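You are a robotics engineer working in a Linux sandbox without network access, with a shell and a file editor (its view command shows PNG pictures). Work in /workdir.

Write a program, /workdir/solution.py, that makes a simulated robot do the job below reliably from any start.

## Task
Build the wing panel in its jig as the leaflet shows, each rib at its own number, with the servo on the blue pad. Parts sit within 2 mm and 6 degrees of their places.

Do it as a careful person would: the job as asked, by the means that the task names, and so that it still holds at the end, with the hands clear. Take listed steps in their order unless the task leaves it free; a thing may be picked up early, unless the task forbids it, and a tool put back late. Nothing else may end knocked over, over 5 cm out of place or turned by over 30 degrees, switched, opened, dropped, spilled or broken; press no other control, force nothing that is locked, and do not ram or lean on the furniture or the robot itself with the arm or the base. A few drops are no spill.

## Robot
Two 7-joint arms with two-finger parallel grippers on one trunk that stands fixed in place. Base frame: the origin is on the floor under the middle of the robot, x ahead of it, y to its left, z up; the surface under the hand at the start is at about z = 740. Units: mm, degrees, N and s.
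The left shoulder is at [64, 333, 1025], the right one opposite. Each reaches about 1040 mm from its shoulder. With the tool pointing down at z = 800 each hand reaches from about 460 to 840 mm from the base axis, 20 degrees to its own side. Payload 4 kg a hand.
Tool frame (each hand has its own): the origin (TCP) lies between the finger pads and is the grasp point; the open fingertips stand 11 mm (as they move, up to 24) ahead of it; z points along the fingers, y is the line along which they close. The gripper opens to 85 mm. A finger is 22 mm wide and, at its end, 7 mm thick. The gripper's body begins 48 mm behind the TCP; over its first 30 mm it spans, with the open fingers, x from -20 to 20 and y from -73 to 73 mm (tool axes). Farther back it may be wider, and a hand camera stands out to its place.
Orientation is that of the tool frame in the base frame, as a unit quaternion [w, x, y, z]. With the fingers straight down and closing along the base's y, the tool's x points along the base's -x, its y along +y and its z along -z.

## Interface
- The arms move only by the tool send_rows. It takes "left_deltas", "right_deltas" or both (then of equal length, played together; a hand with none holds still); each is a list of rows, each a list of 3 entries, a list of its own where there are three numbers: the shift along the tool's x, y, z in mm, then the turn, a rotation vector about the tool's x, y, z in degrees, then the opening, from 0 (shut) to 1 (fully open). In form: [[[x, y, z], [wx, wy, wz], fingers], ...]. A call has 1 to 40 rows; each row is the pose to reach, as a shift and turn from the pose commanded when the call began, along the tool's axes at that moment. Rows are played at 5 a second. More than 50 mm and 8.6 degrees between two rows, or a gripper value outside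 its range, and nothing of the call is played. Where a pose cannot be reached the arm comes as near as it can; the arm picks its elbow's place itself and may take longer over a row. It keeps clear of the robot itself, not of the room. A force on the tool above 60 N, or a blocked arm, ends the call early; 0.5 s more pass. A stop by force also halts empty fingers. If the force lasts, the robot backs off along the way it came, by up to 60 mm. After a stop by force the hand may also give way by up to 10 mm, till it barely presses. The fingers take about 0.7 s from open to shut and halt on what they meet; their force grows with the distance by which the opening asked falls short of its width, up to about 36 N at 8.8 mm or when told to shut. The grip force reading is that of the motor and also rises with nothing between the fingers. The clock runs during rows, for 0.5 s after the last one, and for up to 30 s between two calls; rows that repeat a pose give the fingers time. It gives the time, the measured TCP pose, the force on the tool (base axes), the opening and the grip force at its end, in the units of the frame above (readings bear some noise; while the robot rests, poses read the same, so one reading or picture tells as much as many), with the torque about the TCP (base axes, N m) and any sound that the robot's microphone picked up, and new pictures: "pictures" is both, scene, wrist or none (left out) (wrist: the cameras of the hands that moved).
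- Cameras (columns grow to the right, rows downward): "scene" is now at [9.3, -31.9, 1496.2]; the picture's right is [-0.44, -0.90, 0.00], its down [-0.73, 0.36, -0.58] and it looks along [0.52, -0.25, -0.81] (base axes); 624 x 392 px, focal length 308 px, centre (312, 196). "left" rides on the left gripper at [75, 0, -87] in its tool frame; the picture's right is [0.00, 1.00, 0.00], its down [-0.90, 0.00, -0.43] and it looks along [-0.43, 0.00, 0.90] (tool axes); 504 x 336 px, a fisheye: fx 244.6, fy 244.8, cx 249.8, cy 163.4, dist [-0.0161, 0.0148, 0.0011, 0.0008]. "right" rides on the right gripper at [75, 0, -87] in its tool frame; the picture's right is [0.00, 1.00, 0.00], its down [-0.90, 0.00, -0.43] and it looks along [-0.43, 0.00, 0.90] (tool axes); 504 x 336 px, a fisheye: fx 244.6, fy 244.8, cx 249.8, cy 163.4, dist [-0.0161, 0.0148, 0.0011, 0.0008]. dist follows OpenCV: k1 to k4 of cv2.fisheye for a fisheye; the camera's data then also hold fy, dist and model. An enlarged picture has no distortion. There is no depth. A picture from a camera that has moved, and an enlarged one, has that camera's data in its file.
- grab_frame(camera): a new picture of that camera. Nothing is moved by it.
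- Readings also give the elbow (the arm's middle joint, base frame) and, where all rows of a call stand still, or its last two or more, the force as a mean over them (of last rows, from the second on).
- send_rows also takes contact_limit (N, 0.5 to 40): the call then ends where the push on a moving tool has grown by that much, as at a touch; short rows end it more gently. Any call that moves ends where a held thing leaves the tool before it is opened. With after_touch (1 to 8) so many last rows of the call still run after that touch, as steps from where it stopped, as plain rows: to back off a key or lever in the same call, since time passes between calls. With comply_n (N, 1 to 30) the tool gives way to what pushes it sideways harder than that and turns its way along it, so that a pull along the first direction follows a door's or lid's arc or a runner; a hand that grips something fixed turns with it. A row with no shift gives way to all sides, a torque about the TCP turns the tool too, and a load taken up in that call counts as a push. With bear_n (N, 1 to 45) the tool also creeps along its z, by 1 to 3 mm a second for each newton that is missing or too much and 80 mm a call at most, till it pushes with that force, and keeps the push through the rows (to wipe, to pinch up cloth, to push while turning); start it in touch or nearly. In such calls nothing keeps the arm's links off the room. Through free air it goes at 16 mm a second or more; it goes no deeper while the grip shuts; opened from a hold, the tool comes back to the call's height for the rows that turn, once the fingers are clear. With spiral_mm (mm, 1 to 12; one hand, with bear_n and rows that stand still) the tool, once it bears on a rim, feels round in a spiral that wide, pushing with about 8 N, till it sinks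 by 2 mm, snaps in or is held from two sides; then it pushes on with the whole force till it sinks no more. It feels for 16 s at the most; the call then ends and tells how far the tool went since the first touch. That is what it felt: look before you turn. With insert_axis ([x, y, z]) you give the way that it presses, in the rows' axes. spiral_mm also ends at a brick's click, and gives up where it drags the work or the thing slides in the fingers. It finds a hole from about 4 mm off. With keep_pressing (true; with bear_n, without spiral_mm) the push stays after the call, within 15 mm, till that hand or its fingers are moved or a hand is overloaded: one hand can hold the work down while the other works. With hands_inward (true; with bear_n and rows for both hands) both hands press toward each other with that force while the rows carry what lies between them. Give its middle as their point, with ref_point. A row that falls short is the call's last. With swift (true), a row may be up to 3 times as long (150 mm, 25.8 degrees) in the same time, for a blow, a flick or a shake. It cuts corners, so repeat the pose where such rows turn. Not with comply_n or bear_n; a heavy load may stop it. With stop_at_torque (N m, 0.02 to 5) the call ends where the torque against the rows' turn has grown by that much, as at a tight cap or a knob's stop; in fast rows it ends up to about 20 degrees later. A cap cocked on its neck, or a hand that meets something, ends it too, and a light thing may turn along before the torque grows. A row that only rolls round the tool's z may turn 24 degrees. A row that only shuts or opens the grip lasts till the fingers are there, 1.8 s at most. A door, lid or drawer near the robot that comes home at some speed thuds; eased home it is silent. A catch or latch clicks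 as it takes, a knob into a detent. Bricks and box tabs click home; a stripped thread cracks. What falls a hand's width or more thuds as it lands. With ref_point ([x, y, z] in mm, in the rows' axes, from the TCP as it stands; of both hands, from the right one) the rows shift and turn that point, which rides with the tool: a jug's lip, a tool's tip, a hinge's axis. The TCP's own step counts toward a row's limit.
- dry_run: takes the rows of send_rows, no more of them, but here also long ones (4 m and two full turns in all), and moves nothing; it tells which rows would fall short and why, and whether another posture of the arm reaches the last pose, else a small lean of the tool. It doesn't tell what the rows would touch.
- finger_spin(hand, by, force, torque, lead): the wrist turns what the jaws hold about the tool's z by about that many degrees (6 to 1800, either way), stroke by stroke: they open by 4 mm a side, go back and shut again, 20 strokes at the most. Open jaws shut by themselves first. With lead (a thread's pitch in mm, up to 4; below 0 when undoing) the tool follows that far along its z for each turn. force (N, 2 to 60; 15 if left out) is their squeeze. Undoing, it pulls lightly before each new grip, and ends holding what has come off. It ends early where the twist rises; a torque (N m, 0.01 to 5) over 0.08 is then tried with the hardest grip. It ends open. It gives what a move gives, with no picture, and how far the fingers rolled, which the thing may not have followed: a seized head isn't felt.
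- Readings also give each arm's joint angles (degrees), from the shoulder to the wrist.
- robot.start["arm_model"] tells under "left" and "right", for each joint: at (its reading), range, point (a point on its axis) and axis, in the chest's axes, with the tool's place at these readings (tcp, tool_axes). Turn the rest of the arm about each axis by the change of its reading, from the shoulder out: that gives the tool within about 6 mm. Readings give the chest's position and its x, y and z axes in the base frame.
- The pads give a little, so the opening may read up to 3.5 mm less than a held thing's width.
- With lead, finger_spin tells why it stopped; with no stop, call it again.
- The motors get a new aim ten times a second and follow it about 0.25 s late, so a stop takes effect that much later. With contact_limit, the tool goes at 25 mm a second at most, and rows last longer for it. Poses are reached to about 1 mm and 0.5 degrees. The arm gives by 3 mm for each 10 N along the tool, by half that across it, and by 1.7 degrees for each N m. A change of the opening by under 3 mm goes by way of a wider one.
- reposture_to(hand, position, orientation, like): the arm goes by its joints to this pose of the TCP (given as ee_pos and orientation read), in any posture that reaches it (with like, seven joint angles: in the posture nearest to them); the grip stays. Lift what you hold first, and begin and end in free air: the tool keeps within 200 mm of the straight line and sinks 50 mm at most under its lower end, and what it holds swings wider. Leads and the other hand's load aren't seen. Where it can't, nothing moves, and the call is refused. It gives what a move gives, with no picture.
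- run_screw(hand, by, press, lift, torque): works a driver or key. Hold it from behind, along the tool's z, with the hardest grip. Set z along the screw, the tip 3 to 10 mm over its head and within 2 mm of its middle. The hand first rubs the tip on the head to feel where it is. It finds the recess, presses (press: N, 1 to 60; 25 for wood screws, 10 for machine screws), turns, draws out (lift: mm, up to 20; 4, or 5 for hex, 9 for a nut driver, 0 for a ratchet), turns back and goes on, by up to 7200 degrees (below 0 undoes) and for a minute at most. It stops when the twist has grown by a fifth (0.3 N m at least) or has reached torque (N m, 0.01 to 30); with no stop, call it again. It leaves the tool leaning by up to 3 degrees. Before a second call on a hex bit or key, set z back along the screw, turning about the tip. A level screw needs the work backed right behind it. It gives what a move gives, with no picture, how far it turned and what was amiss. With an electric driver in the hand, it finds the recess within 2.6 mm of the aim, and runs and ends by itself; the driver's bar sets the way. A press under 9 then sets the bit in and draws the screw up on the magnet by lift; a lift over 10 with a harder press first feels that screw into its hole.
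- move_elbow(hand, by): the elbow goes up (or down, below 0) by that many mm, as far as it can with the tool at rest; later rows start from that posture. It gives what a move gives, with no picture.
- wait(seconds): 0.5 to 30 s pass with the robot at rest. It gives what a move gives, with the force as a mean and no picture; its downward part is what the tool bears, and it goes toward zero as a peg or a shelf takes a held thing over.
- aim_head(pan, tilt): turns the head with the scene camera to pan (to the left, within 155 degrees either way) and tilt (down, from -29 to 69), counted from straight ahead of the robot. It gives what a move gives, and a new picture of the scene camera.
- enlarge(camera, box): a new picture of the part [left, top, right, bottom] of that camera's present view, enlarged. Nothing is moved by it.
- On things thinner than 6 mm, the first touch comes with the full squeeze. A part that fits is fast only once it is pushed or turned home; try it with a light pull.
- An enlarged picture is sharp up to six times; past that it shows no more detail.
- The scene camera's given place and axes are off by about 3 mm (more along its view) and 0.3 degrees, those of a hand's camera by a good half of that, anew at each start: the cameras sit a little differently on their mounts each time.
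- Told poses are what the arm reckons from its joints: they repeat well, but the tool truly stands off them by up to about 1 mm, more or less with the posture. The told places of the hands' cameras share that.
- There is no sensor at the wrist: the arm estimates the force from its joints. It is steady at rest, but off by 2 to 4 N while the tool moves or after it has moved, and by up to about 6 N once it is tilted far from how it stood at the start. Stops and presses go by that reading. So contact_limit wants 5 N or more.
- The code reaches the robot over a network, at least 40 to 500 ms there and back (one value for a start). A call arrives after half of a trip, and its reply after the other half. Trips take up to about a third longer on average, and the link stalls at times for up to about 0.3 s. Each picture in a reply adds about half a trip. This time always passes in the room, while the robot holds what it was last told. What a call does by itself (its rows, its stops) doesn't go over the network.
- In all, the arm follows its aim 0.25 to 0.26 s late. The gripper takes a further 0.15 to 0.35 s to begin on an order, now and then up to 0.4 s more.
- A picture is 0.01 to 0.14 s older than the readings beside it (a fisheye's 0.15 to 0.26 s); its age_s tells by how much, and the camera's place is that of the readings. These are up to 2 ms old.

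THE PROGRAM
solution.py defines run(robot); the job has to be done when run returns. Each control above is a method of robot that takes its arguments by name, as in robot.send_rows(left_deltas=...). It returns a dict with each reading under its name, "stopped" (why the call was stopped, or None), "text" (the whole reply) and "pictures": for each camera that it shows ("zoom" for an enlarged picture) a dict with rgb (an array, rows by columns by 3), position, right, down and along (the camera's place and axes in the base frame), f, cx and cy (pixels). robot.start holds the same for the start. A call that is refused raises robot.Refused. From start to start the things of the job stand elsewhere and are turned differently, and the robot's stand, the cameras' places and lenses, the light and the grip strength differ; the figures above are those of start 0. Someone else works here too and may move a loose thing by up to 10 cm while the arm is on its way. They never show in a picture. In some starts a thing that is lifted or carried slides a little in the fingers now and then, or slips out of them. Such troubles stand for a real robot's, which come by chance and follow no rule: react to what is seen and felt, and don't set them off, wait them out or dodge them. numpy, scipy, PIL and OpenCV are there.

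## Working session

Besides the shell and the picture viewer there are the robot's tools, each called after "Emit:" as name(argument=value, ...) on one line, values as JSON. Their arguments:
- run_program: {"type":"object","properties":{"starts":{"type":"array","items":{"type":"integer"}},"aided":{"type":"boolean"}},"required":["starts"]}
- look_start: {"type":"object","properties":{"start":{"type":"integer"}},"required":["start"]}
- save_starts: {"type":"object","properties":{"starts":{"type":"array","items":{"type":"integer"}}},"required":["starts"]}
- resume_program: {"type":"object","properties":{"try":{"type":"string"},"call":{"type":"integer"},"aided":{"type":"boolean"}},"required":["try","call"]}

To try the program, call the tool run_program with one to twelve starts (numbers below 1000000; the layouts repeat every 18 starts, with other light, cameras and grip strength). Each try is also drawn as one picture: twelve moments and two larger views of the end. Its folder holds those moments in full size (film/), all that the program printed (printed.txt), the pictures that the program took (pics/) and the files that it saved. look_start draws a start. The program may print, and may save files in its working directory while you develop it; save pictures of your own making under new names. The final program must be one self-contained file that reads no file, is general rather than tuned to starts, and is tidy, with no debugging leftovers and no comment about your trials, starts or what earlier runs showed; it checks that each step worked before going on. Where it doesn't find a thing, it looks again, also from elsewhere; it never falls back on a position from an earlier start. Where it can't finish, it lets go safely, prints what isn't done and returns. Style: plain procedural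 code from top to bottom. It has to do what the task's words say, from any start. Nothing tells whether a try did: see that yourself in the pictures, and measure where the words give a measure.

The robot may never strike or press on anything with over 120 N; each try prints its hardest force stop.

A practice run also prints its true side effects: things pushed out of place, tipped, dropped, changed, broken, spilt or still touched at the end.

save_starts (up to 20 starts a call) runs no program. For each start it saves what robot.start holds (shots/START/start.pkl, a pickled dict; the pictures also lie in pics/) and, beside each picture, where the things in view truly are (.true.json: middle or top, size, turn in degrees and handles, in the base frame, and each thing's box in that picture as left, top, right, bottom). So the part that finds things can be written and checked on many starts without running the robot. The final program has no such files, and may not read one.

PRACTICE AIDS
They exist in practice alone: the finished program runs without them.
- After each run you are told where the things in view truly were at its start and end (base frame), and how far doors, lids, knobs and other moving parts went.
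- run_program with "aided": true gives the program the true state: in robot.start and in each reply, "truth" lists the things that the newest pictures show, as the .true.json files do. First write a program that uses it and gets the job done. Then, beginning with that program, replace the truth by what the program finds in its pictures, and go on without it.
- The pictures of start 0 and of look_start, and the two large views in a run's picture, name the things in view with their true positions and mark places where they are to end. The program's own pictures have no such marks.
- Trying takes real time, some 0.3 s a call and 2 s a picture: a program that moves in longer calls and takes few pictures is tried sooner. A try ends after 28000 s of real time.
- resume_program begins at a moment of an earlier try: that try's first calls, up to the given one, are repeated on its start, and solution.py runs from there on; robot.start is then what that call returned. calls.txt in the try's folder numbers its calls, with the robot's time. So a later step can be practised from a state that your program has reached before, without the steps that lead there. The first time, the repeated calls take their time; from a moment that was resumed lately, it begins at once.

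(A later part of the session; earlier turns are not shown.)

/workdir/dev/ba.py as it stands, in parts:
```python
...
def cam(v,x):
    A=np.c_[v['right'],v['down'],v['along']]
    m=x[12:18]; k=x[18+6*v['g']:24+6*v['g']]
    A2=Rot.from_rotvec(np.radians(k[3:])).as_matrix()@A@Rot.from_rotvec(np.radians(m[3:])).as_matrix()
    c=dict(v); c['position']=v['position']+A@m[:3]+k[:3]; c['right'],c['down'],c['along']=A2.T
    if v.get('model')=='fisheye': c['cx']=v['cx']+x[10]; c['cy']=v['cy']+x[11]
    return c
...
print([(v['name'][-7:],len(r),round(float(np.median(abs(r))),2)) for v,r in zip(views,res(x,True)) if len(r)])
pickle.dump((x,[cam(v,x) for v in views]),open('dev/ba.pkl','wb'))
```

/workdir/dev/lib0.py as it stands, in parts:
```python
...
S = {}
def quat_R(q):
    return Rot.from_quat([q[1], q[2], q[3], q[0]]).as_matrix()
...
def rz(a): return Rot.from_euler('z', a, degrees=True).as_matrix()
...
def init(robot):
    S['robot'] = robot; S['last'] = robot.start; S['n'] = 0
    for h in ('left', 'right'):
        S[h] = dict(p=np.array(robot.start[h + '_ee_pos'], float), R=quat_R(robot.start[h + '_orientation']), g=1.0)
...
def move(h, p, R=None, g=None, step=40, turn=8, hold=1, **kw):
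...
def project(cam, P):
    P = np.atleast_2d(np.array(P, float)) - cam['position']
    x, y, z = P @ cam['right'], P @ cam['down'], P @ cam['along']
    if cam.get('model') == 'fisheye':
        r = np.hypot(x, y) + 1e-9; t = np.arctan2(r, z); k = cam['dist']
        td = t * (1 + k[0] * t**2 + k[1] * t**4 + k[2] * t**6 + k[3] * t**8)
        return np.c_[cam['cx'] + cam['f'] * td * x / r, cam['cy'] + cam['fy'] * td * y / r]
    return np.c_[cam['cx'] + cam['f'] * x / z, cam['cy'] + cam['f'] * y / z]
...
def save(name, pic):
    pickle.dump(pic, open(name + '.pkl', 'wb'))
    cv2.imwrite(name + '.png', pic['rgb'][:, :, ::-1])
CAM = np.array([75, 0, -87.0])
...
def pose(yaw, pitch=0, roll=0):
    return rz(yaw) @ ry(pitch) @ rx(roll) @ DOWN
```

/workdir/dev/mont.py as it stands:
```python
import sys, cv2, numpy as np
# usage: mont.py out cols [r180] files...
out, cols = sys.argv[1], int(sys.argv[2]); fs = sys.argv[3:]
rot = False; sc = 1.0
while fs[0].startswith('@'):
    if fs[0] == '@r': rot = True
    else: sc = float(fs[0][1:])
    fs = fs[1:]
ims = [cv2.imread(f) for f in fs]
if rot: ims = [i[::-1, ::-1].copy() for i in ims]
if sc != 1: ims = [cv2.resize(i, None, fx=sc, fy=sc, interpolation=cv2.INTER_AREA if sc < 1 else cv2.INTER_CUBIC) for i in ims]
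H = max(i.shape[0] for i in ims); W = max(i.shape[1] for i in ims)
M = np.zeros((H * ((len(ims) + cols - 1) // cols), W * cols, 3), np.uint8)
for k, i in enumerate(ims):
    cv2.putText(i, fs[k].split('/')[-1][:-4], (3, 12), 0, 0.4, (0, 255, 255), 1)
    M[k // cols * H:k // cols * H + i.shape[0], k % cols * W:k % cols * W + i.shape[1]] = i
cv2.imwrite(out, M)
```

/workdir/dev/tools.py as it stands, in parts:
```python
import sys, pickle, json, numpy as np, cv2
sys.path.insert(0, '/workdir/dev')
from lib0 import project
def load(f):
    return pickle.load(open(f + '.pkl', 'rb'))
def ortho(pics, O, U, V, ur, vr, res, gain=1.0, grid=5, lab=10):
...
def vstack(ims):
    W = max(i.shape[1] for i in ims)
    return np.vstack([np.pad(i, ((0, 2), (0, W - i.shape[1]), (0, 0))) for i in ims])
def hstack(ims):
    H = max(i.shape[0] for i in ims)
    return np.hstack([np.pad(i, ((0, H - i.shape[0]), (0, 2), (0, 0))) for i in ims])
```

View /workdir/start0/pics/000_scene.png

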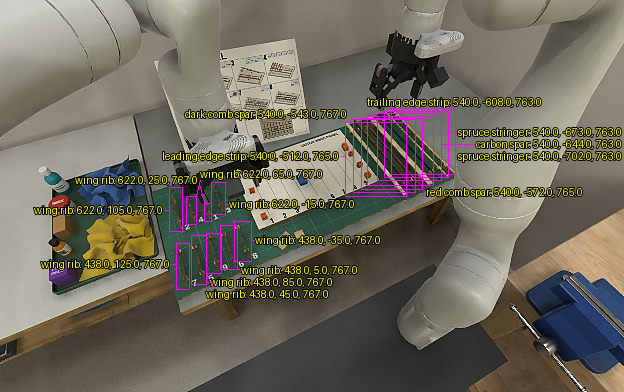

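```bash
cd /workdir; ls runs/005_start0 runs/004_start0 runs/008_start3 runs/003_start0 runs/006_start0 | tr '\n' ' '; ls v | tr '\n' ' '; python3 dev/mont.py v/m.png 3 runs/005_start0/all0.png runs/005_start0/all0z0.png runs/005_start0/all0z1.png runs/005_start0/ob0.png runs/005_start0/ob0z0.png runs/005_start0/ob0z1.png
```

```text
runs/003_start0: calls.txt film film.png jig.pkl jig.png jig0.pkl jig0.png jig1.pkl jig1.png jig2.pkl jig2.png jig3.pkl jig3.png jig4.pkl jig4.png jig5.pkl jig5.png jig6.pkl jig6.png leaf.pkl leaf.png leaf00.pkl leaf00.png leaf01.pkl leaf01.png leaf02.pkl leaf02.png leaf10.pkl leaf10.png leaf11.pkl leaf11.png leaf12.pkl leaf12.png leaf20.pkl leaf20.png leaf21.pkl leaf21.png leaf22.pkl leaf22.png leaf30.pkl leaf30.png leaf31.pkl leaf31.png leaf32.pkl leaf32.png pics printed.txt solution.py  runs/004_start0: a.pkl a.png a0.pkl a0.png a1.pkl a1.png a2.pkl a2.png a3.pkl a3.png b.pkl b.png b0.pkl b0.png b1.pkl b1.png b2.pkl b2.png b3.pkl b3.png c.pkl c.png c0.pkl c0.png calls.txt d.pkl d.png d0.pkl d0.png d1.pkl d1.png d2.pkl d2.png d3.pkl d3.png d4.pkl d4.png film film.png pics printed.txt solution.py  runs/005_start0: all0.pkl all0.png all0z0.pkl all0z0.png all0z1.pkl all0z1.png all0z2.pkl all0z2.png all0z3.pkl all0z3.png all1.pkl all1.png all1z0.pkl all1z0.png all1z1.pkl all1z1.png all1z2.pkl all1z2.png all1z3.pkl all1z3.png all2.pkl all2.png all2z0.pkl all2z0.png all2z1.pkl all2z1.png all2z2.pkl all2z2.png all2z3.pkl all2z3.png calls.txt f.pkl f.png film film.png ob0.pkl ob0.png ob0z0.pkl ob0z0.png ob0z1.pkl ob0z1.png ob0z2.pkl ob0z2.png ob1.pkl ob1.png ob1z0.pkl ob1z0.png ob1z1.pkl ob1z1.png ob2.pkl ob2.png ob2z0.pkl ob2z0.png ob2z1.pkl ob2z1.png ob2z2.pkl ob2z2.png ob2z3.pkl ob2z3.png ob2z4.pkl ob2z4.png own100.pkl own100.png pics printed.txt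 solution.py top0.pkl top0.png top1.pkl top1.png top2.pkl top2.png top3.pkl top3.png top4.pkl top4.png top5.pkl top5.png topz0.pkl topz0.png topz1.pkl topz1.png topz2.pkl topz2.png topz3.pkl topz3.png topz4.pkl topz4.png topz5.pkl topz5.png  runs/006_start0: calls.txt f.pkl f.png f0.pkl f0.png f100.pkl f100.png f12.pkl f12.png f25.pkl f25.png f40.pkl f40.png f70.pkl f70.png fbig.pkl fbig.png film film.png fside.pkl fside.png fsidebig.pkl fsidebig.png own0.pkl own0.png own0z0.pkl own0z0.png own0z1.pkl own0z1.png own100.pkl own100.png own100z0.pkl own100z0.png own100z1.pkl own100z1.png own12.pkl own12.png own25.pkl own25.png own25z0.pkl own25z0.png own25z1.pkl own25z1.png own40.pkl own40.png own70.pkl own70.png pics printed.txt solution.py  runs/008_start3: calls.txt e.pkl e.png e0.pkl e0.png e1.pkl e1.png e2.pkl e2.png e3.pkl e3.png e4.pkl e4.png film film.png j.pkl j.png j0.pkl j0.png j1.pkl j1.png k.pkl k.png k0.pkl k0.png k1.pkl k1.png pics printed.txt r.pkl r.png r0.pkl r0.png r1.pkl r1.png r2.pkl r2.png s.pkl s.png s0.pkl s0.png s1.pkl s1.png s2.pkl s2.png solution.py t.pkl t.png u.pkl u.png a.png b.png m0.png m1.png m2.png 
```

View /workdir/v/m.png

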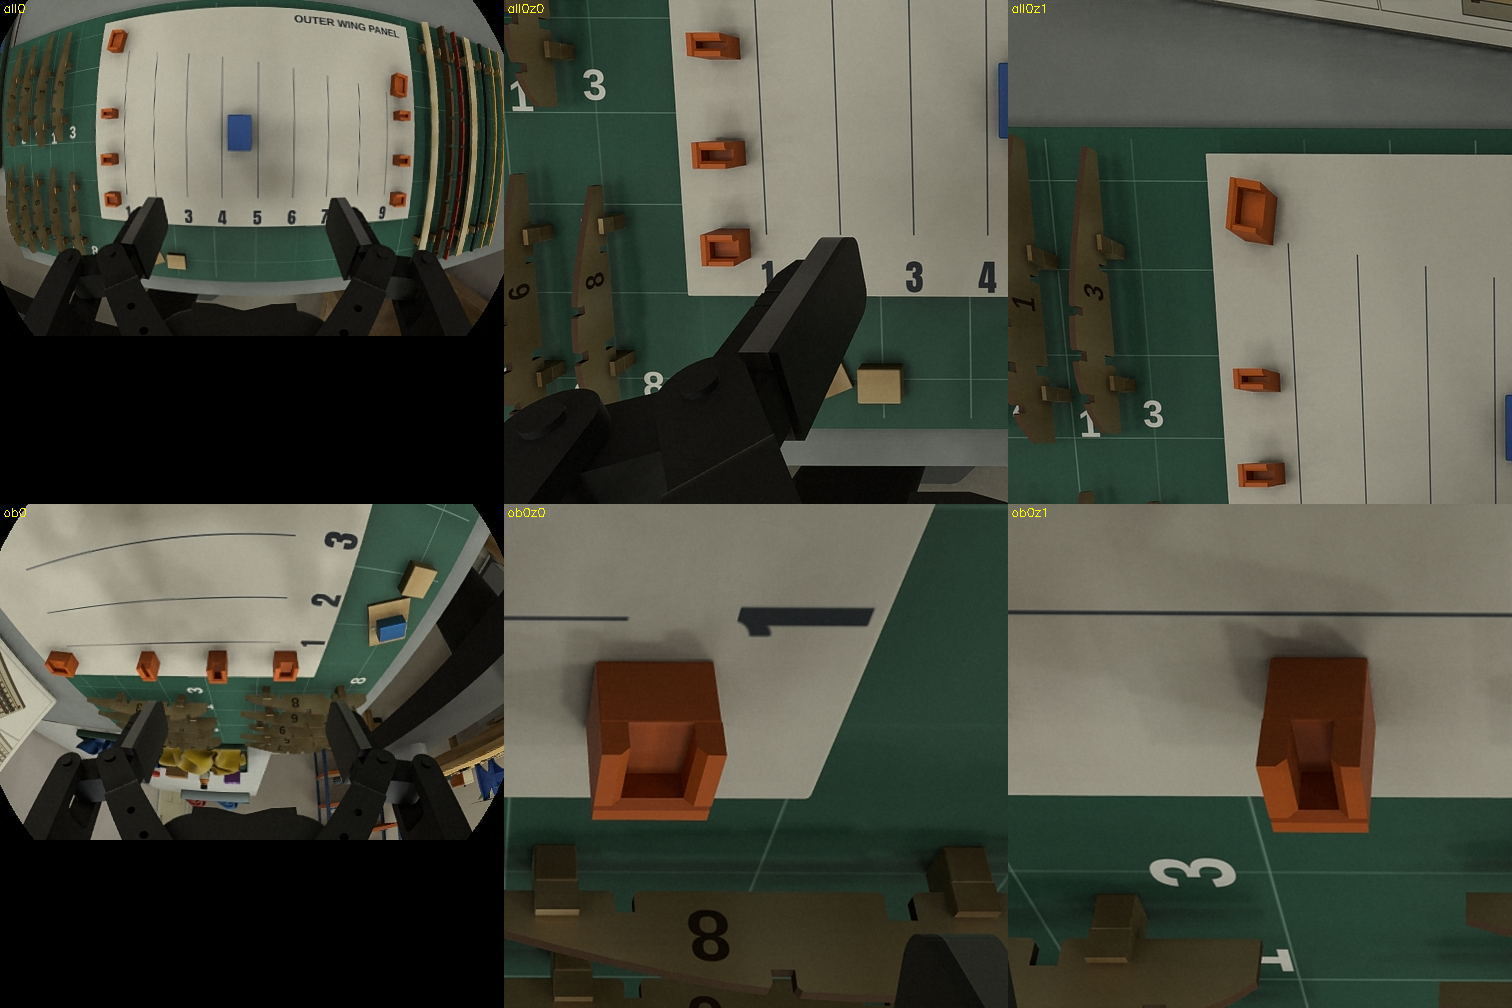

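```bash
cd /workdir; python3 dev/mont.py v/m.png 3 runs/003_start0/leaf00.png runs/003_start0/leaf01.png runs/003_start0/leaf02.png runs/003_start0/leaf10.png runs/003_start0/leaf11.png runs/003_start0/leaf12.png runs/003_start0/leaf20.png runs/003_start0/leaf21.png runs/003_start0/leaf22.png; ls runs/007_start0/pics | head -70 | tr '\n' ' '; cat runs/007_start0/solution.py | sed -n '55,200p'
```

```text
000_left.json 000_left.png 000_right.json 000_right.png 000_scene.json 000_scene.png 006_right.json 006_right.png 011_right.json 011_right.png 013_right.json 013_right.png 018_right.json 018_right.png 024_right.json 024_right.png 025_right.json 025_right.png 031_right.json 031_right.png 036_right.json 036_right.png 038_right.json 038_right.png 043_right.json 043_right.png 049_right.json 049_right.png 050_right.json 050_right.png 056_right.json 056_right.png 061_right.json 061_right.png 062_right.json 062_right.png 068_right.json 068_right.png 073_right.json 073_right.png 074_right.json 074_right.png 079_right.json 079_right.png 084_right.json 084_right.png 085_right.json 085_right.png 090_right.json 090_right.png 095_right.json 095_right.png 096_right.json 096_right.png 101_right.json 101_right.png 106_right.json 106_right.png 107_right.json 107_right.png 112_right.json 112_right.png 117_right.json 117_right.png 118_right.json 118_right.png 123_right.json 123_right.png 127_right.json 127_right.png     pickle.dump(pic, open(name + '.pkl', 'wb'))
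    cv2.imwrite(name + '.png', pic['rgb'][:, :, ::-1])
CAM = np.array([75, 0, -87.0])
def cam_to(h, C, R, **kw):
    return move(h, np.array(C, float) - R @ CAM, R, pictures='wrist', **kw)['pictures'][h]
def pose(yaw, pitch=0, roll=0):
    return rz(yaw) @ ry(pitch) @ rx(roll) @ DOWN
def key(t): return (t['name'], tuple(t['size']))
def near(r, t, p):
    c = [u for u in r.get('truth', []) if key(u) == key(t)]
    return min(c, key=lambda u: np.linalg.norm(np.array(u['centre']) - p)) if c else None
def run(robot):
    init(robot)
    T = robot.start['truth']
    T = T if isinstance(T, list) else T['things']
    rib = [t for t in T if t['name'] == 'wing rib' and t['size'][1] == 122][0]
    J = np.array([rib['centre'][0] + 82, rib['centre'][1] - 325, 767.0])
    move('left', [400, 480, 1080])
    move('right', [480, -400, 1020], pose(90))
    move('right', [480, -350, 1000], pose(180))
    for t in T:
        c = np.array(t['centre']); isrib = t['name'] == 'wing rib'
        if t['foot_top_z'][0] not in (757, 761): print('skip', t); continue
        tip = np.array([c[0] - t['size'][1] / 2 + 68, c[1], 767]) if isrib else np.array([c[0], c[1], 761.0])
        for th in range(0, 40, 5):
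            R = pose(180, th); P = tip - R[:, 2] * 24
            if np.linalg.norm(P - R[:, 2] * 309.5 - [64, -333, 1025]) < 715: break
        w = t['size'][0] if isrib else t['size'][1]
        g = (w + 12) / 85
        r = move('right', P + [0, 0, 60], R, g, pictures='wrist')
        u = near(r, t, c)
        if u is None or np.linalg.norm(np.array(u['centre']) - c) > 1.5: print('MOVED', t, u); continue
        move('right', P, step=15)
        r = move('right', P, g=0, hold=3)
        print(t['name'], t['size'], 'tilt', th, 'grip', r['right_finger_gap'], r['right_grasp_force'], r['right_force'], r['time_s'])
        off = R.T @ (c - P)
        def rep(r, tag):
            Rn = quat_R(r['right_orientation']); Pn = np.array(r['right_ee_pos']); u = near(r, t, Pn + Rn @ off)
            if u is None: print('   ', tag, 'unseen', r['right_finger_gap']); return False
            d = Rn.T @ (np.array(u['centre']) - Pn) - off
            print('   ', tag, np.round(d, 1), u['yaw'], u['tilt'], u['foot_top_z'], r['right_finger_gap'], r['right_grasp_force'], r['time_s'], 'SLIP' if np.linalg.norm(d) > 2.5 else '')
            return np.linalg.norm(d) < 2.5
        move('right', P + [0, 0, 45], step=15)
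        Q = J + [26, 0, 75]
        r = move('right', Q, R if isrib else rz(-90) @ R, pictures='wrist'); ok = rep(r, 'jig')
        r = move('right', P + [0, 0, 45], R, pictures='wrist'); ok = rep(r, 'back')
        move('right', P + [0, 0, 0.5 if ok else 8], step=15, contact_limit=10)
        move('right', S['right']['p'], g=g, hold=3)
        move('right', P + [0, 0, 60])
```

View /workdir/v/m.png

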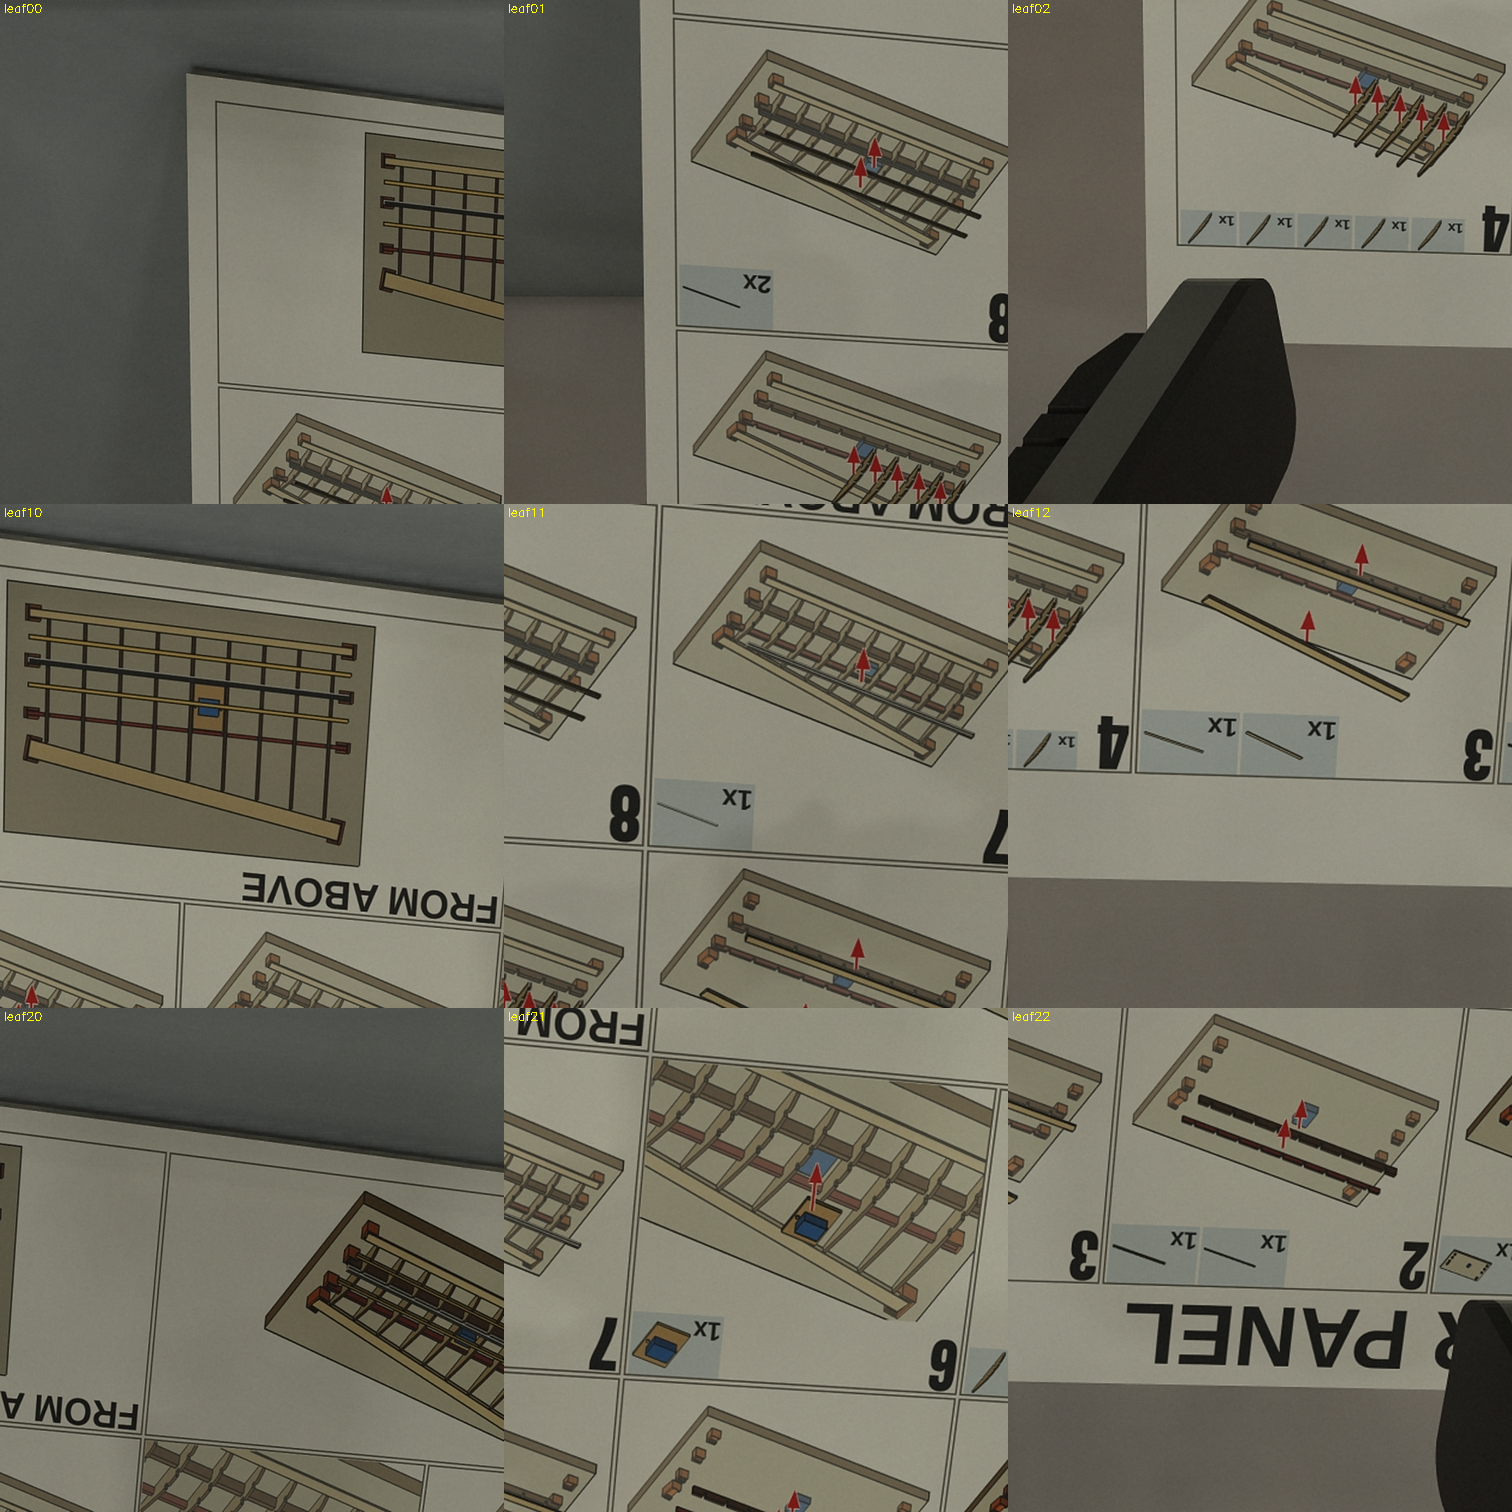

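```bash
cd /workdir; head -30 runs/007_start0/calls.txt; grep -h -i -E "command|stopp|short" runs/*/printed.txt | cut -c1-600 | sort | uniq | head -12; P=runs/007_start0/pics; python3 dev/mont.py v/m.png 3 $P/006_right.png $P/011_right.png $P/024_right.png $P/049_right.png $P/061_right.png $P/073_right.png $P/079_right.png $P/084_right.png $P/127_right.png
```

```text
1 5.1 s send_rows
2 8.6 s send_rows
3 12.1 s send_rows
4 14.4 s send_rows
5 16.5 s send_rows
6 18.8 s send_rows
7 20.5 s send_rows
8 24.0 s send_rows
9 27.7 s send_rows
10 30.8 s send_rows
11 32.9 s send_rows
12 34.4 s send_rows
13 36.2 s send_rows
14 38.4 s send_rows
15 40.6 s send_rows
16 42.3 s send_rows
17 45.8 s send_rows
18 49.5 s send_rows
19 52.6 s send_rows
20 54.9 s send_rows
21 56.4 s send_rows
22 58.3 s send_rows
23 60.4 s send_rows
24 62.7 s send_rows
25 64.5 s send_rows
26 68.0 s send_rows
27 71.8 s send_rows
28 74.9 s send_rows
29 77.2 s send_rows
30 78.7 s send_rows
   TXT stopped in row 1 (right hand): the held thing left the tool; the commanded pose is now the measured one
   TXT stopped in row 11 (right hand): the held thing left the tool; the commanded pose is now the measured one
   TXT stopped in row 3 (right hand): the held thing left the tool; the commanded pose is now the measured one
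   TXT stopped in row 4 (right hand): the force on the tool changed by as much as was asked; the commanded pose now lies on the row's line, as far along as the tool got
   TXT stopped in row 7 (right hand): the held thing left the tool; the commanded pose is now the measured one
STOP stopped in row 1 (right hand): the held thing left the tool; the commanded pose is now the measured one
STOP stopped in row 11 (right hand): the held thing left the tool; the commanded pose is now the measured one
STOP stopped in row 3 (right hand): the held thing left the tool; the commanded pose is now the measured one
STOP stopped in row 4 (right hand): the force on the tool changed by as much as was asked; the commanded pose now lies on the row's line, as far along as the tool got
STOP stopped in row 7 (right hand): the held thing left the tool; the commanded pose is now the measured one
```

View /workdir/v/m.png

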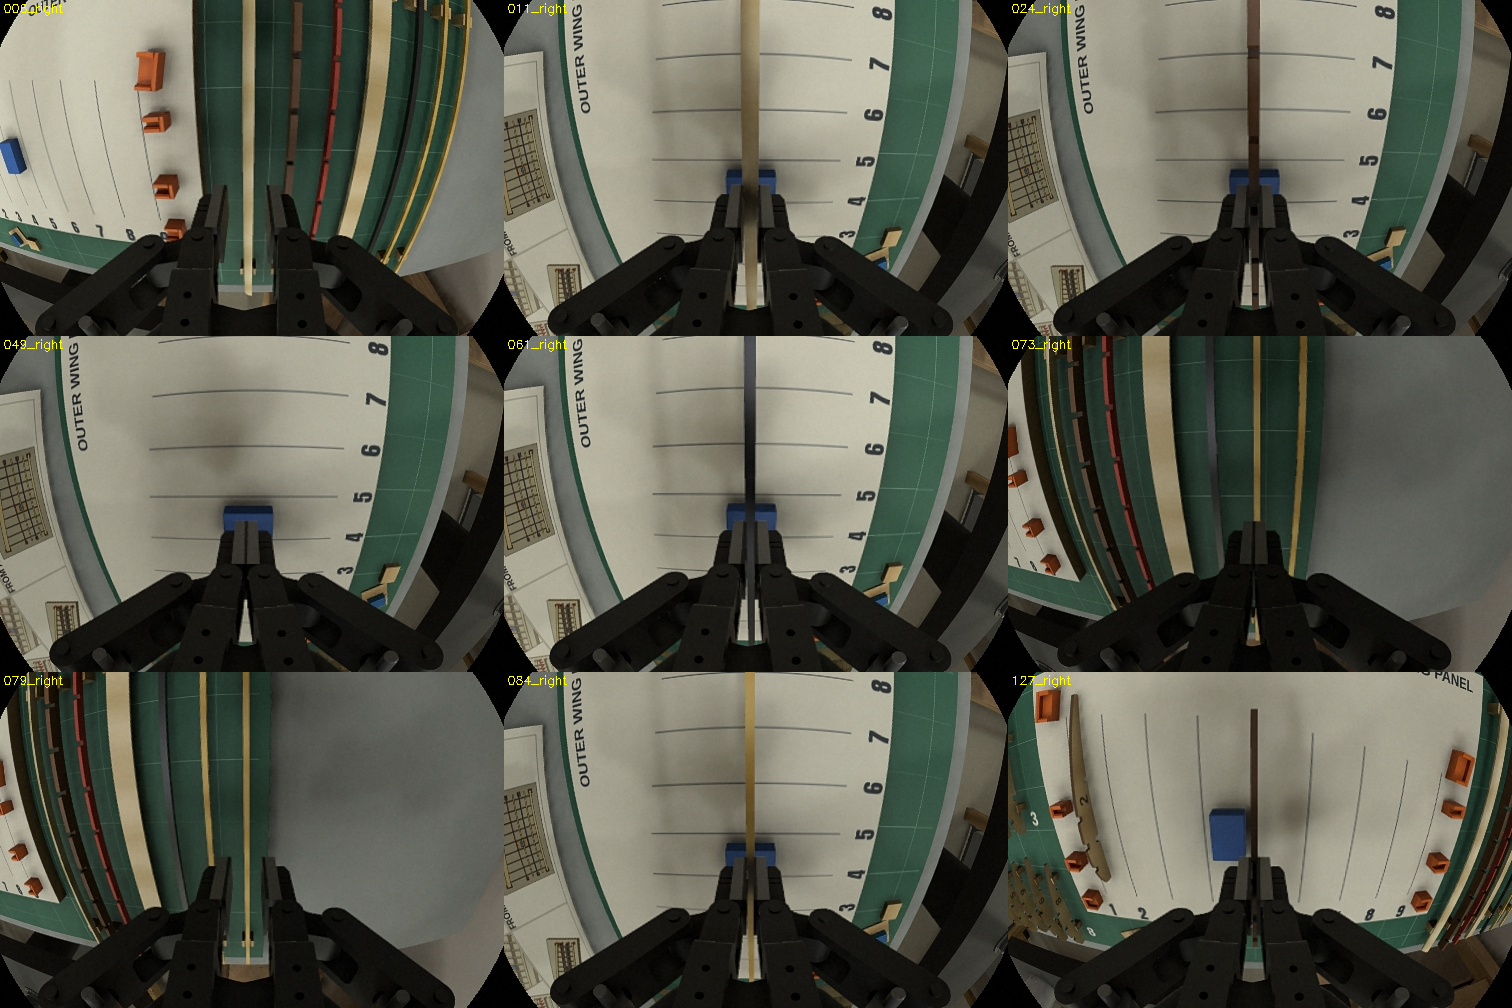

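```bash
cd /workdir; python3 - <<'E'
import json,glob
for s in range(18):
    T={}
    for f in glob.glob(f'shots/{s}/pics/*.true.json'):
        for t in json.load(open(f))['things']: T[(t['name'],tuple(t['centre']))]=t
    r=[t for t in T.values() if t['name']=='wing rib' and t['size'][1]==122][0]
    J=(r['centre'][0]+82,r['centre'][1]-325)
    print(s,J,[(t['name'][:8],int(t['centre'][0]-J[0]),int(t['centre'][1]-J[1]),t['foot_top_z'],t['yaw']) for t in T.values() if t['foot_top_z'][0] not in (757,761) or t['name'][:4] not in('wing','lead','dark','red ','trai','carb','spru')])
E
grep -c SLIP runs/007*/printed.txt; grep -c "left the tool" runs/007*/printed.txt
```

```text
0 (520.0, -280.0) []
1 (520.0, -330.0) [('dark com', -176, -166, [740.0, 753.0], 89.0), ('carbon s', -17, -366, [749.0, 754.0], 5.0), ('spruce s', 130, -497, [740.0, 744.0], 178.0)]
2 (520.0, -330.0) [('spruce s', 49, -526, [740.0, 744.0], 1.0)]
3 (520.0, -380.0) []
4 (470.0, -280.0) [('carbon s', 79, -453, [740.0, 759.0], -16.0), ('spruce s', 74, -468, [740.0, 756.0], -20.0)]
5 (570.0, -380.0) [('spruce s', 100, -505, [740.0, 744.0], -7.0)]
6 (620.0, -280.0) [('spruce s', 49, -500, [740.0, 754.0], 157.0)]
7 (570.0, -330.0) [('trailing', 60, -500, [740.0, 745.0], -12.0)]
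8 (620.0, -330.0) [('carbon s', 114, -425, [749.0, 754.0], 159.0), ('spruce s', 64, -444, [740.0, 760.0], 167.0), ('spruce s', 43, -448, [740.0, 759.0], -13.0)]
9 (520.0, -280.0) [('spruce s', -14, -427, [749.0, 753.0], -12.0), ('spruce s', 17, -530, [740.0, 744.0], 162.0)]
10 (520.0, -280.0) [('spruce s', 59, -444, [740.0, 761.0], 164.0)]
11 (420.0, -280.0) [('spruce s', 23, -533, [740.0, 744.0], 24.0), ('spruce s', 63, -543, [740.0, 744.0], -155.0)]
12 (420.0, -330.0) [('red comb', 21, -517, [740.0, 749.0], 169.0)]
13 (520.0, -380.0) [('spruce s', 53, -500, [740.0, 744.0], 4.0)]
14 (420.0, -230.0) [('dark com', 66, -488, [740.0, 753.0], -6.0)]
15 (620.0, -330.0) [('spruce s', 27, -479, [740.0, 744.0], -7.0)]
16 (520.0, -280.0) [('dark com', 113, -477, [740.0, 753.0], 15.0)]
17 (520.0, -280.0) [('carbon s', 111, -389, [749.0, 754.0], 10.0), ('spruce s', 24, -541, [740.0, 744.0], -22.0)]
runs/007_start0/printed.txt:6
runs/007_start10/printed.txt:2
runs/007_start13/printed.txt:9
runs/007_start15/printed.txt:2
runs/007_start2/printed.txt:4
runs/007_start3/printed.txt:0
runs/007_start0/printed.txt:6
runs/007_start10/printed.txt:0
runs/007_start13/printed.txt:6
runs/007_start15/printed.txt:0
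runs/007_start2/printed.txt:4
runs/007_start3/printed.txt:0
```

```bash
cd /workdir; python3 dev/mont.py v/m.png 3 runs/008_start3/e1.png runs/008_start3/e3.png runs/008_start3/r0.png runs/008_start3/s0.png runs/008_start3/s1.png runs/008_start3/s2.png runs/008_start3/k0.png runs/008_start3/j0.png runs/008_start3/j1.png
```

```text
(no output)
```

View /workdir/v/m.png

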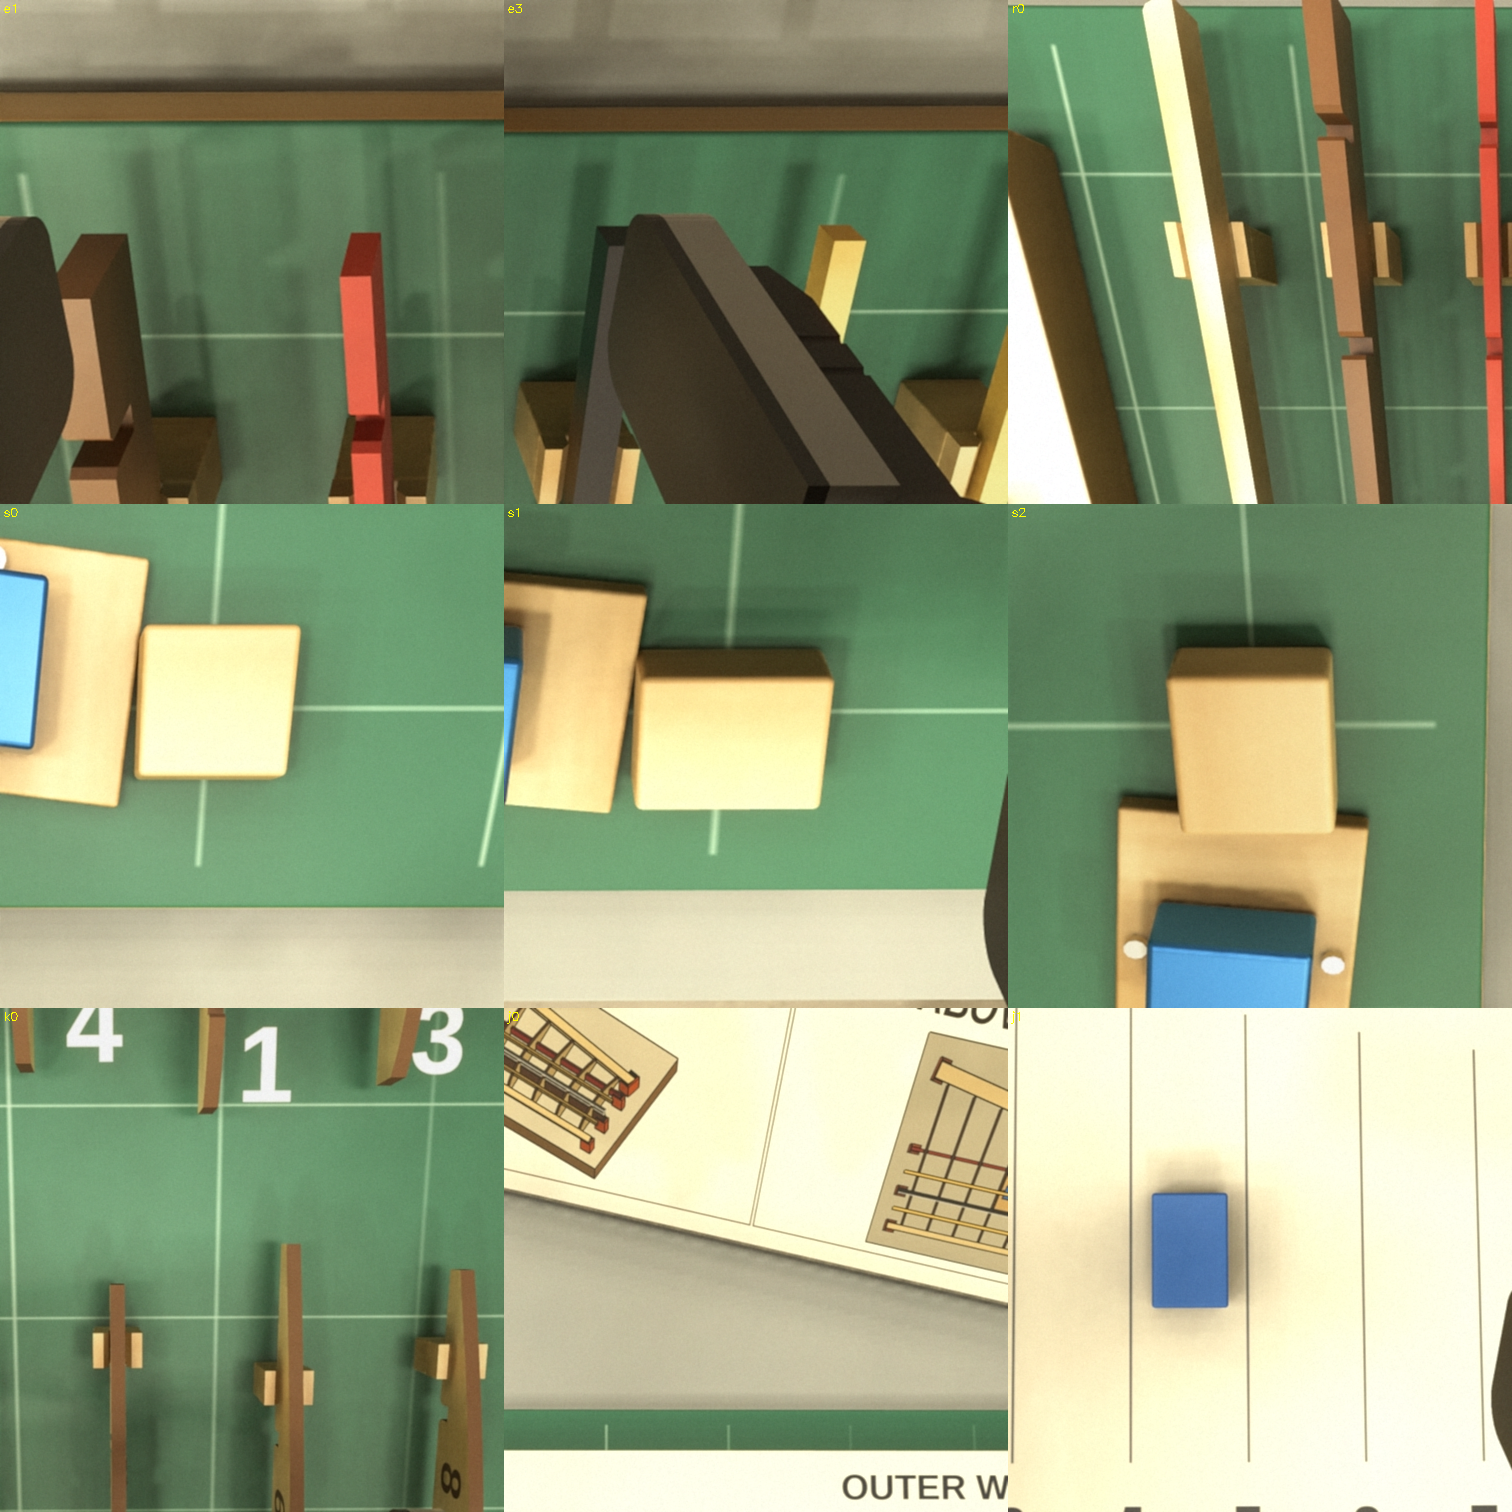

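```bash
cd /workdir; cat > /tmp/h.py <<'E'
import sys; sys.path.insert(0,'/workdir/dev')
from tools import *
x,cams=pickle.load(open('dev/ba.pkl','rb'))
print(np.round(x[:12],2))
J=x[:3]; a=np.radians(x[3]); U=[np.cos(a),np.sin(a),0]; V=[-np.sin(a),np.cos(a),0]
ims=[]
for c in cams:
    for P in ([139,166,15],[87,-166,15]):
        W=J+np.array(P); uv=project(c,W)[0]; d=c['position']-W
        if 30<uv[0]<474 and 30<uv[1]<474 and d@c['along']<0:
            print(c['name'],P,np.round(d), round(c['f']/np.linalg.norm(d),1))
            if c['f']/np.linalg.norm(d)>3:
                for z in (10,15):
                    im=ortho([c],J+[0,0,z],U,V,(P[0]-18,P[0]+18),(P[1]-14,P[1]+16),13,gain=1.6,grid=2,lab=4)
                    cv2.putText(im,c['name'][-6:]+' z%d'%z,(200,380),0,.6,(0,255,0),2); ims.append(im)
cv2.imwrite('v/m.png',vstack([hstack(ims[i:i+4]) for i in range(0,len(ims),4)]))
E
python3 /tmp/h.py
```

```text
[ 5.1967e+02 -2.7960e+02  7.6767e+02 -2.0000e-02 -7.4000e+01  1.7469e+02
  1.9448e+02 -1.9443e+02 -4.1840e+01  1.2839e+02 -0.0000e+00  0.0000e+00]
runs/005_start0/all0z1 [139, 166, 15] [-119. -157.  239.] 1.4
runs/005_start0/all0z3 [87, -166, 15] [-67. 175. 239.] 1.4
runs/005_start0/all1z1 [139, 166, 15] [-120. -156.  239.] 1.7
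runs/005_start0/all1z3 [87, -166, 15] [-68. 176. 239.] 1.7
runs/005_start0/all2z1 [139, 166, 15] [-120. -156.  239.] 1.6
runs/005_start0/all2z2 [87, -166, 15] [-68. 176. 239.] 1.5
runs/005_start0/all2z3 [87, -166, 15] [-68. 176. 239.] 1.9
runs/005_start0/ob0z2 [139, 166, 15] [-160. -137.   89.] 3.6
runs/003_start0/jig2 [139, 166, 15] [-259. -175.  180.] 2.2
runs/004_start0/b3 [139, 166, 15] [-39. -86. 104.] 8.3
```

View /workdir/v/m.png

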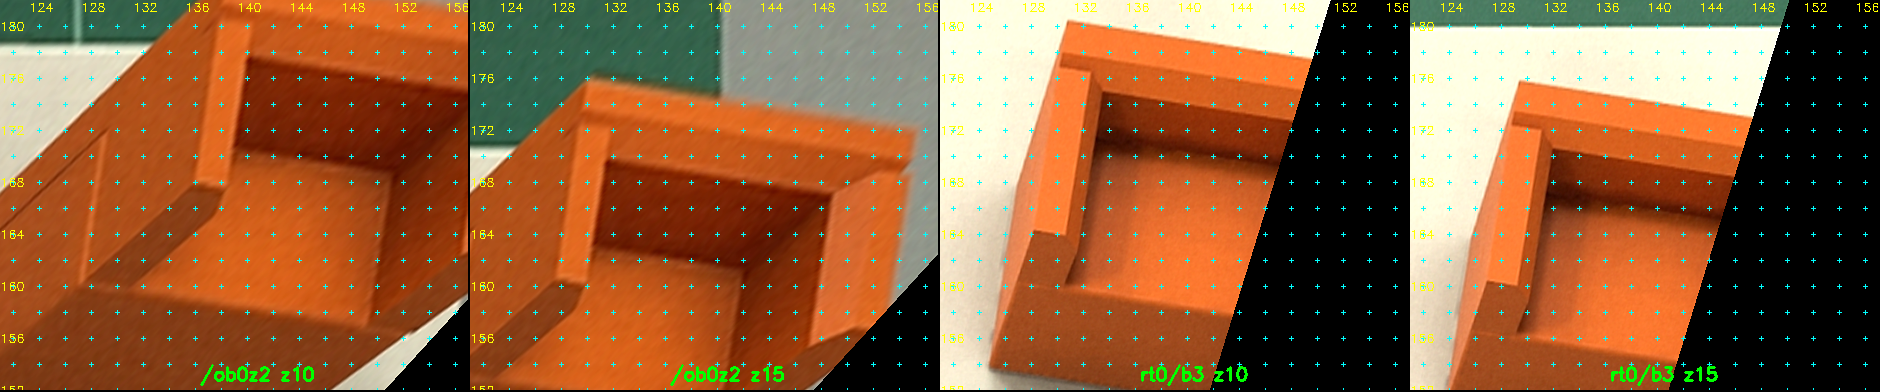

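```bash
cd /workdir; cat > dev/t_mech.py <<'E'
LOG = []
def log(*a):
    LOG.append(' '.join(str(x) for x in a)); open('log.txt', 'w').write('\n'.join(LOG))
def mv(h, p, R=None, g=None, **kw):
    import io, contextlib
    with contextlib.redirect_stdout(io.StringIO()):
        r = move(h, p, R, g, **kw)
    c = S[h]
    log(h, np.round(p, 1), 'res', np.round(np.array(r[h + '_ee_pos']) - p, 2), np.round(Rot.from_matrix(quat_R(r[h + '_orientation']) @ c['R'].T).as_rotvec(degrees=True), 2), 'F', r[h + '_force'], 'gap', r[h + '_finger_gap'], r['stopped'], r['time_s'], [l for l in r['text'].split('\n') if 'sound' in l or 'short' in l or 'heard' in l])
    return r
def keep(name, pic, r=None):
    r = r or S['last']
    pic = dict(pic); pic['state'] = {k: v for k, v in r.items() if k not in ('pictures', 'text')}
    save(name, pic)
def zoom_pts(h, cam, P, margin=8):
    uv = project(cam, P); H, W = cam['rgb'].shape[:2]
    c = (uv.min(0) + uv.max(0)) / 2; half = min(H / 2, max(42, np.ptp(uv, axis=0).max() / 2 + margin))
    c = np.clip(c, half, [W - half, H - half])
    return S['robot'].enlarge(camera=h, box=[int(c[0] - half), int(c[1] - half), int(c[0] + half), int(c[1] + half)])['pictures']['zoom']
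def run(robot):
    init(robot)
    T = robot.start['truth']
    T = T if isinstance(T, list) else T['things']
    rib = [t for t in T if t['name'] == 'wing rib' and t['size'][1] == 122][0]
    J = np.array([rib['centre'][0] + 82, rib['centre'][1] - 325, 767.0])
    mv('left', [400, 480, 1080])
    mv('left', [420, 480, 1080], pose(90, 50))
    mv('right', [480, -400, 1020], pose(90))
    mv('right', [480, -350, 1000], pose(180))
    for i, (x, y) in enumerate([(0, 150), (100, 150), (0, -150), (70, -150), (26, 19), (-130, 120)]):
        R = pose(180, 20)
        r = mv('right', J + [x, y, 170] - R @ CAM, R, hold=3, pictures='wrist'); cam = r['pictures']['right']; keep('h%d' % i, cam)
        keep('h%dz' % i, zoom_pts('right', cam, J + np.array([[x - 65, y, 10], [x + 65, y, 10]])))
    for d in (0.2, 0.2, 0.5, -0.5, -0.2, 1, -1):
        mv('right', S['right']['p'] + [d, d, d], hold=1)
        mv('right', S['right']['p'], hold=2)
    def get(name, k=0): return [t for t in T if t['name'].startswith(name)][k]
    jobs = [('dark', get('dark'), 0, 10, 0, 2), ('red', get('red'), 52, 10, 0, 1), ('le', get('lead'), -46.4, 10, 0, -1), ('te', get('trail'), 114.7, 10, -8.97, -2)]
    for n in range(1, 10):
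        jobs.append(('rib%d' % n, [t for t in T if t['name'] == 'wing rib' and t['size'][1] == 176 - 6 * n][0], 0, 10, 0, 9))
    jobs += [('carbon', get('carbon'), 0, 26, 0, -1), ('st0', get('spruce'), -22.8, 24, 0, -1), ('st1', get('spruce', 1), 24, 26, 0, -1)]
    for name, t, X, Z, yaw, dz in jobs:
        c = np.array(t['centre']); isrib = name.startswith('rib'); foot = t['foot_top_z'][0]
        tip = np.array([c[0] - t['size'][1] / 2 + 68, c[1], foot + dz]) if isrib else np.array([c[0] - 19, c[1], foot + dz])
        for th in range(0, 40, 5):
            R = pose(180, th); P = tip - R[:, 2] * 24
            if np.linalg.norm(P - R[:, 2] * 309.5 - [64, -333, 1025]) < 715: break
        w = t['size'][0] if isrib else t['size'][1]
        g = (w + 12) / 85
        log('=====', name, th)
        r = mv('right', P + [0, 0, 60], R, g, hold=3, pictures='wrist'); keep(name + '_pre', r['pictures']['right'])
        mv('right', P, step=15, hold=2)
        mv('right', P, g=0, hold=3)
        mv('right', P + [0, 0, 55], step=15)
        if isrib:
            Y = 190 - 38 * int(name[3]); Q = J + [26, Y, Z + dz]; Rq = R; L = t['size'][1]
            C = J + [30, max(250, Y + 260), 200]; Rl = pose(90, 65); pts = J + np.array([[-55, Y, 0], [-30 + L, Y, 0], [-55, Y, 50], [-30 + L, Y, 50]])
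        else:
            Q = J + [X, 0, Z + dz] + rz(yaw) @ [0, -19, 0]; Rq = rz(90 + yaw) @ R
            C = J + [max(-150, 300 - J[0]), 270, 210]; Rl = pose(90, 50); pts = J + np.array([[X, 190, 10], [X, -20, 30]])
        Q = Q - Rq[:, 2] * 24
        mv('right', Q + [0, 0, 50], Rq)
        r = mv('left', C - Rl @ CAM, Rl)
        hov = 17 if isrib else 12
        mv('right', Q + [0, 0, hov], step=15, hold=3)
        r = S['last']; e = Q + [0, 0, hov] - r['right_ee_pos']
        r = mv('right', Q + [0, 0, hov] + e, hold=3, pictures='wrist'); keep(name + '_hov_r', r['pictures']['right'])
        lc = robot.grab_frame(camera='left')['pictures']['left']; keep(name + '_hov_lf', lc)
        keep(name + '_hov_l', zoom_pts('left', lc, pts))
        r = mv('right', Q + e - [0, 0, 3], step=3, hold=0, contact_limit=8)
        r = mv('right', S['right']['p'], hold=2, pictures='wrist'); keep(name + '_down_r', r['pictures']['right'])
        log('DEPTH', name, np.round(np.array(r['right_ee_pos']) - Q, 2)); print(name, np.round(np.array(r['right_ee_pos']) - Q, 2), r['right_force'])
        keep(name + '_down_l', zoom_pts('left', lc, pts))
        mv('right', S['right']['p'], g=(w + 5) / 85, hold=3)
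        r = mv('right', Q + [0, 0, 55], step=15, hold=3, pictures='wrist'); keep(name + '_free_r', r['pictures']['right'])
        keep(name + '_free_l', zoom_pts('left', lc, pts))
        log('TRUTH', [(u['name'], (np.array(u['centre']) - J).tolist(), u['yaw'], u['tilt'], u['foot_top_z']) for u in r.get('truth', []) if u['size'] == t['size']])
        mv('left', J + [-30, 640, 330] - Rl @ CAM, Rl)
    for i, (x, y, z) in enumerate([(30, 0, 250), (30, 110, 170), (30, -110, 170)]):
        R = pose(180, 20)
        r = mv('right', J + [x, y, z] - R @ CAM, R, 1.0, hold=3, pictures='wrist'); cam = r['pictures']['right']; keep('end%d' % i, cam)
        keep('end%dz' % i, zoom_pts('right', cam, J + np.array([[x - 95, y, 10], [x + 95, y, 10]])))
E
cat dev/lib0.py dev/t_mech.py > solution.py
```

```text
(no output)
```

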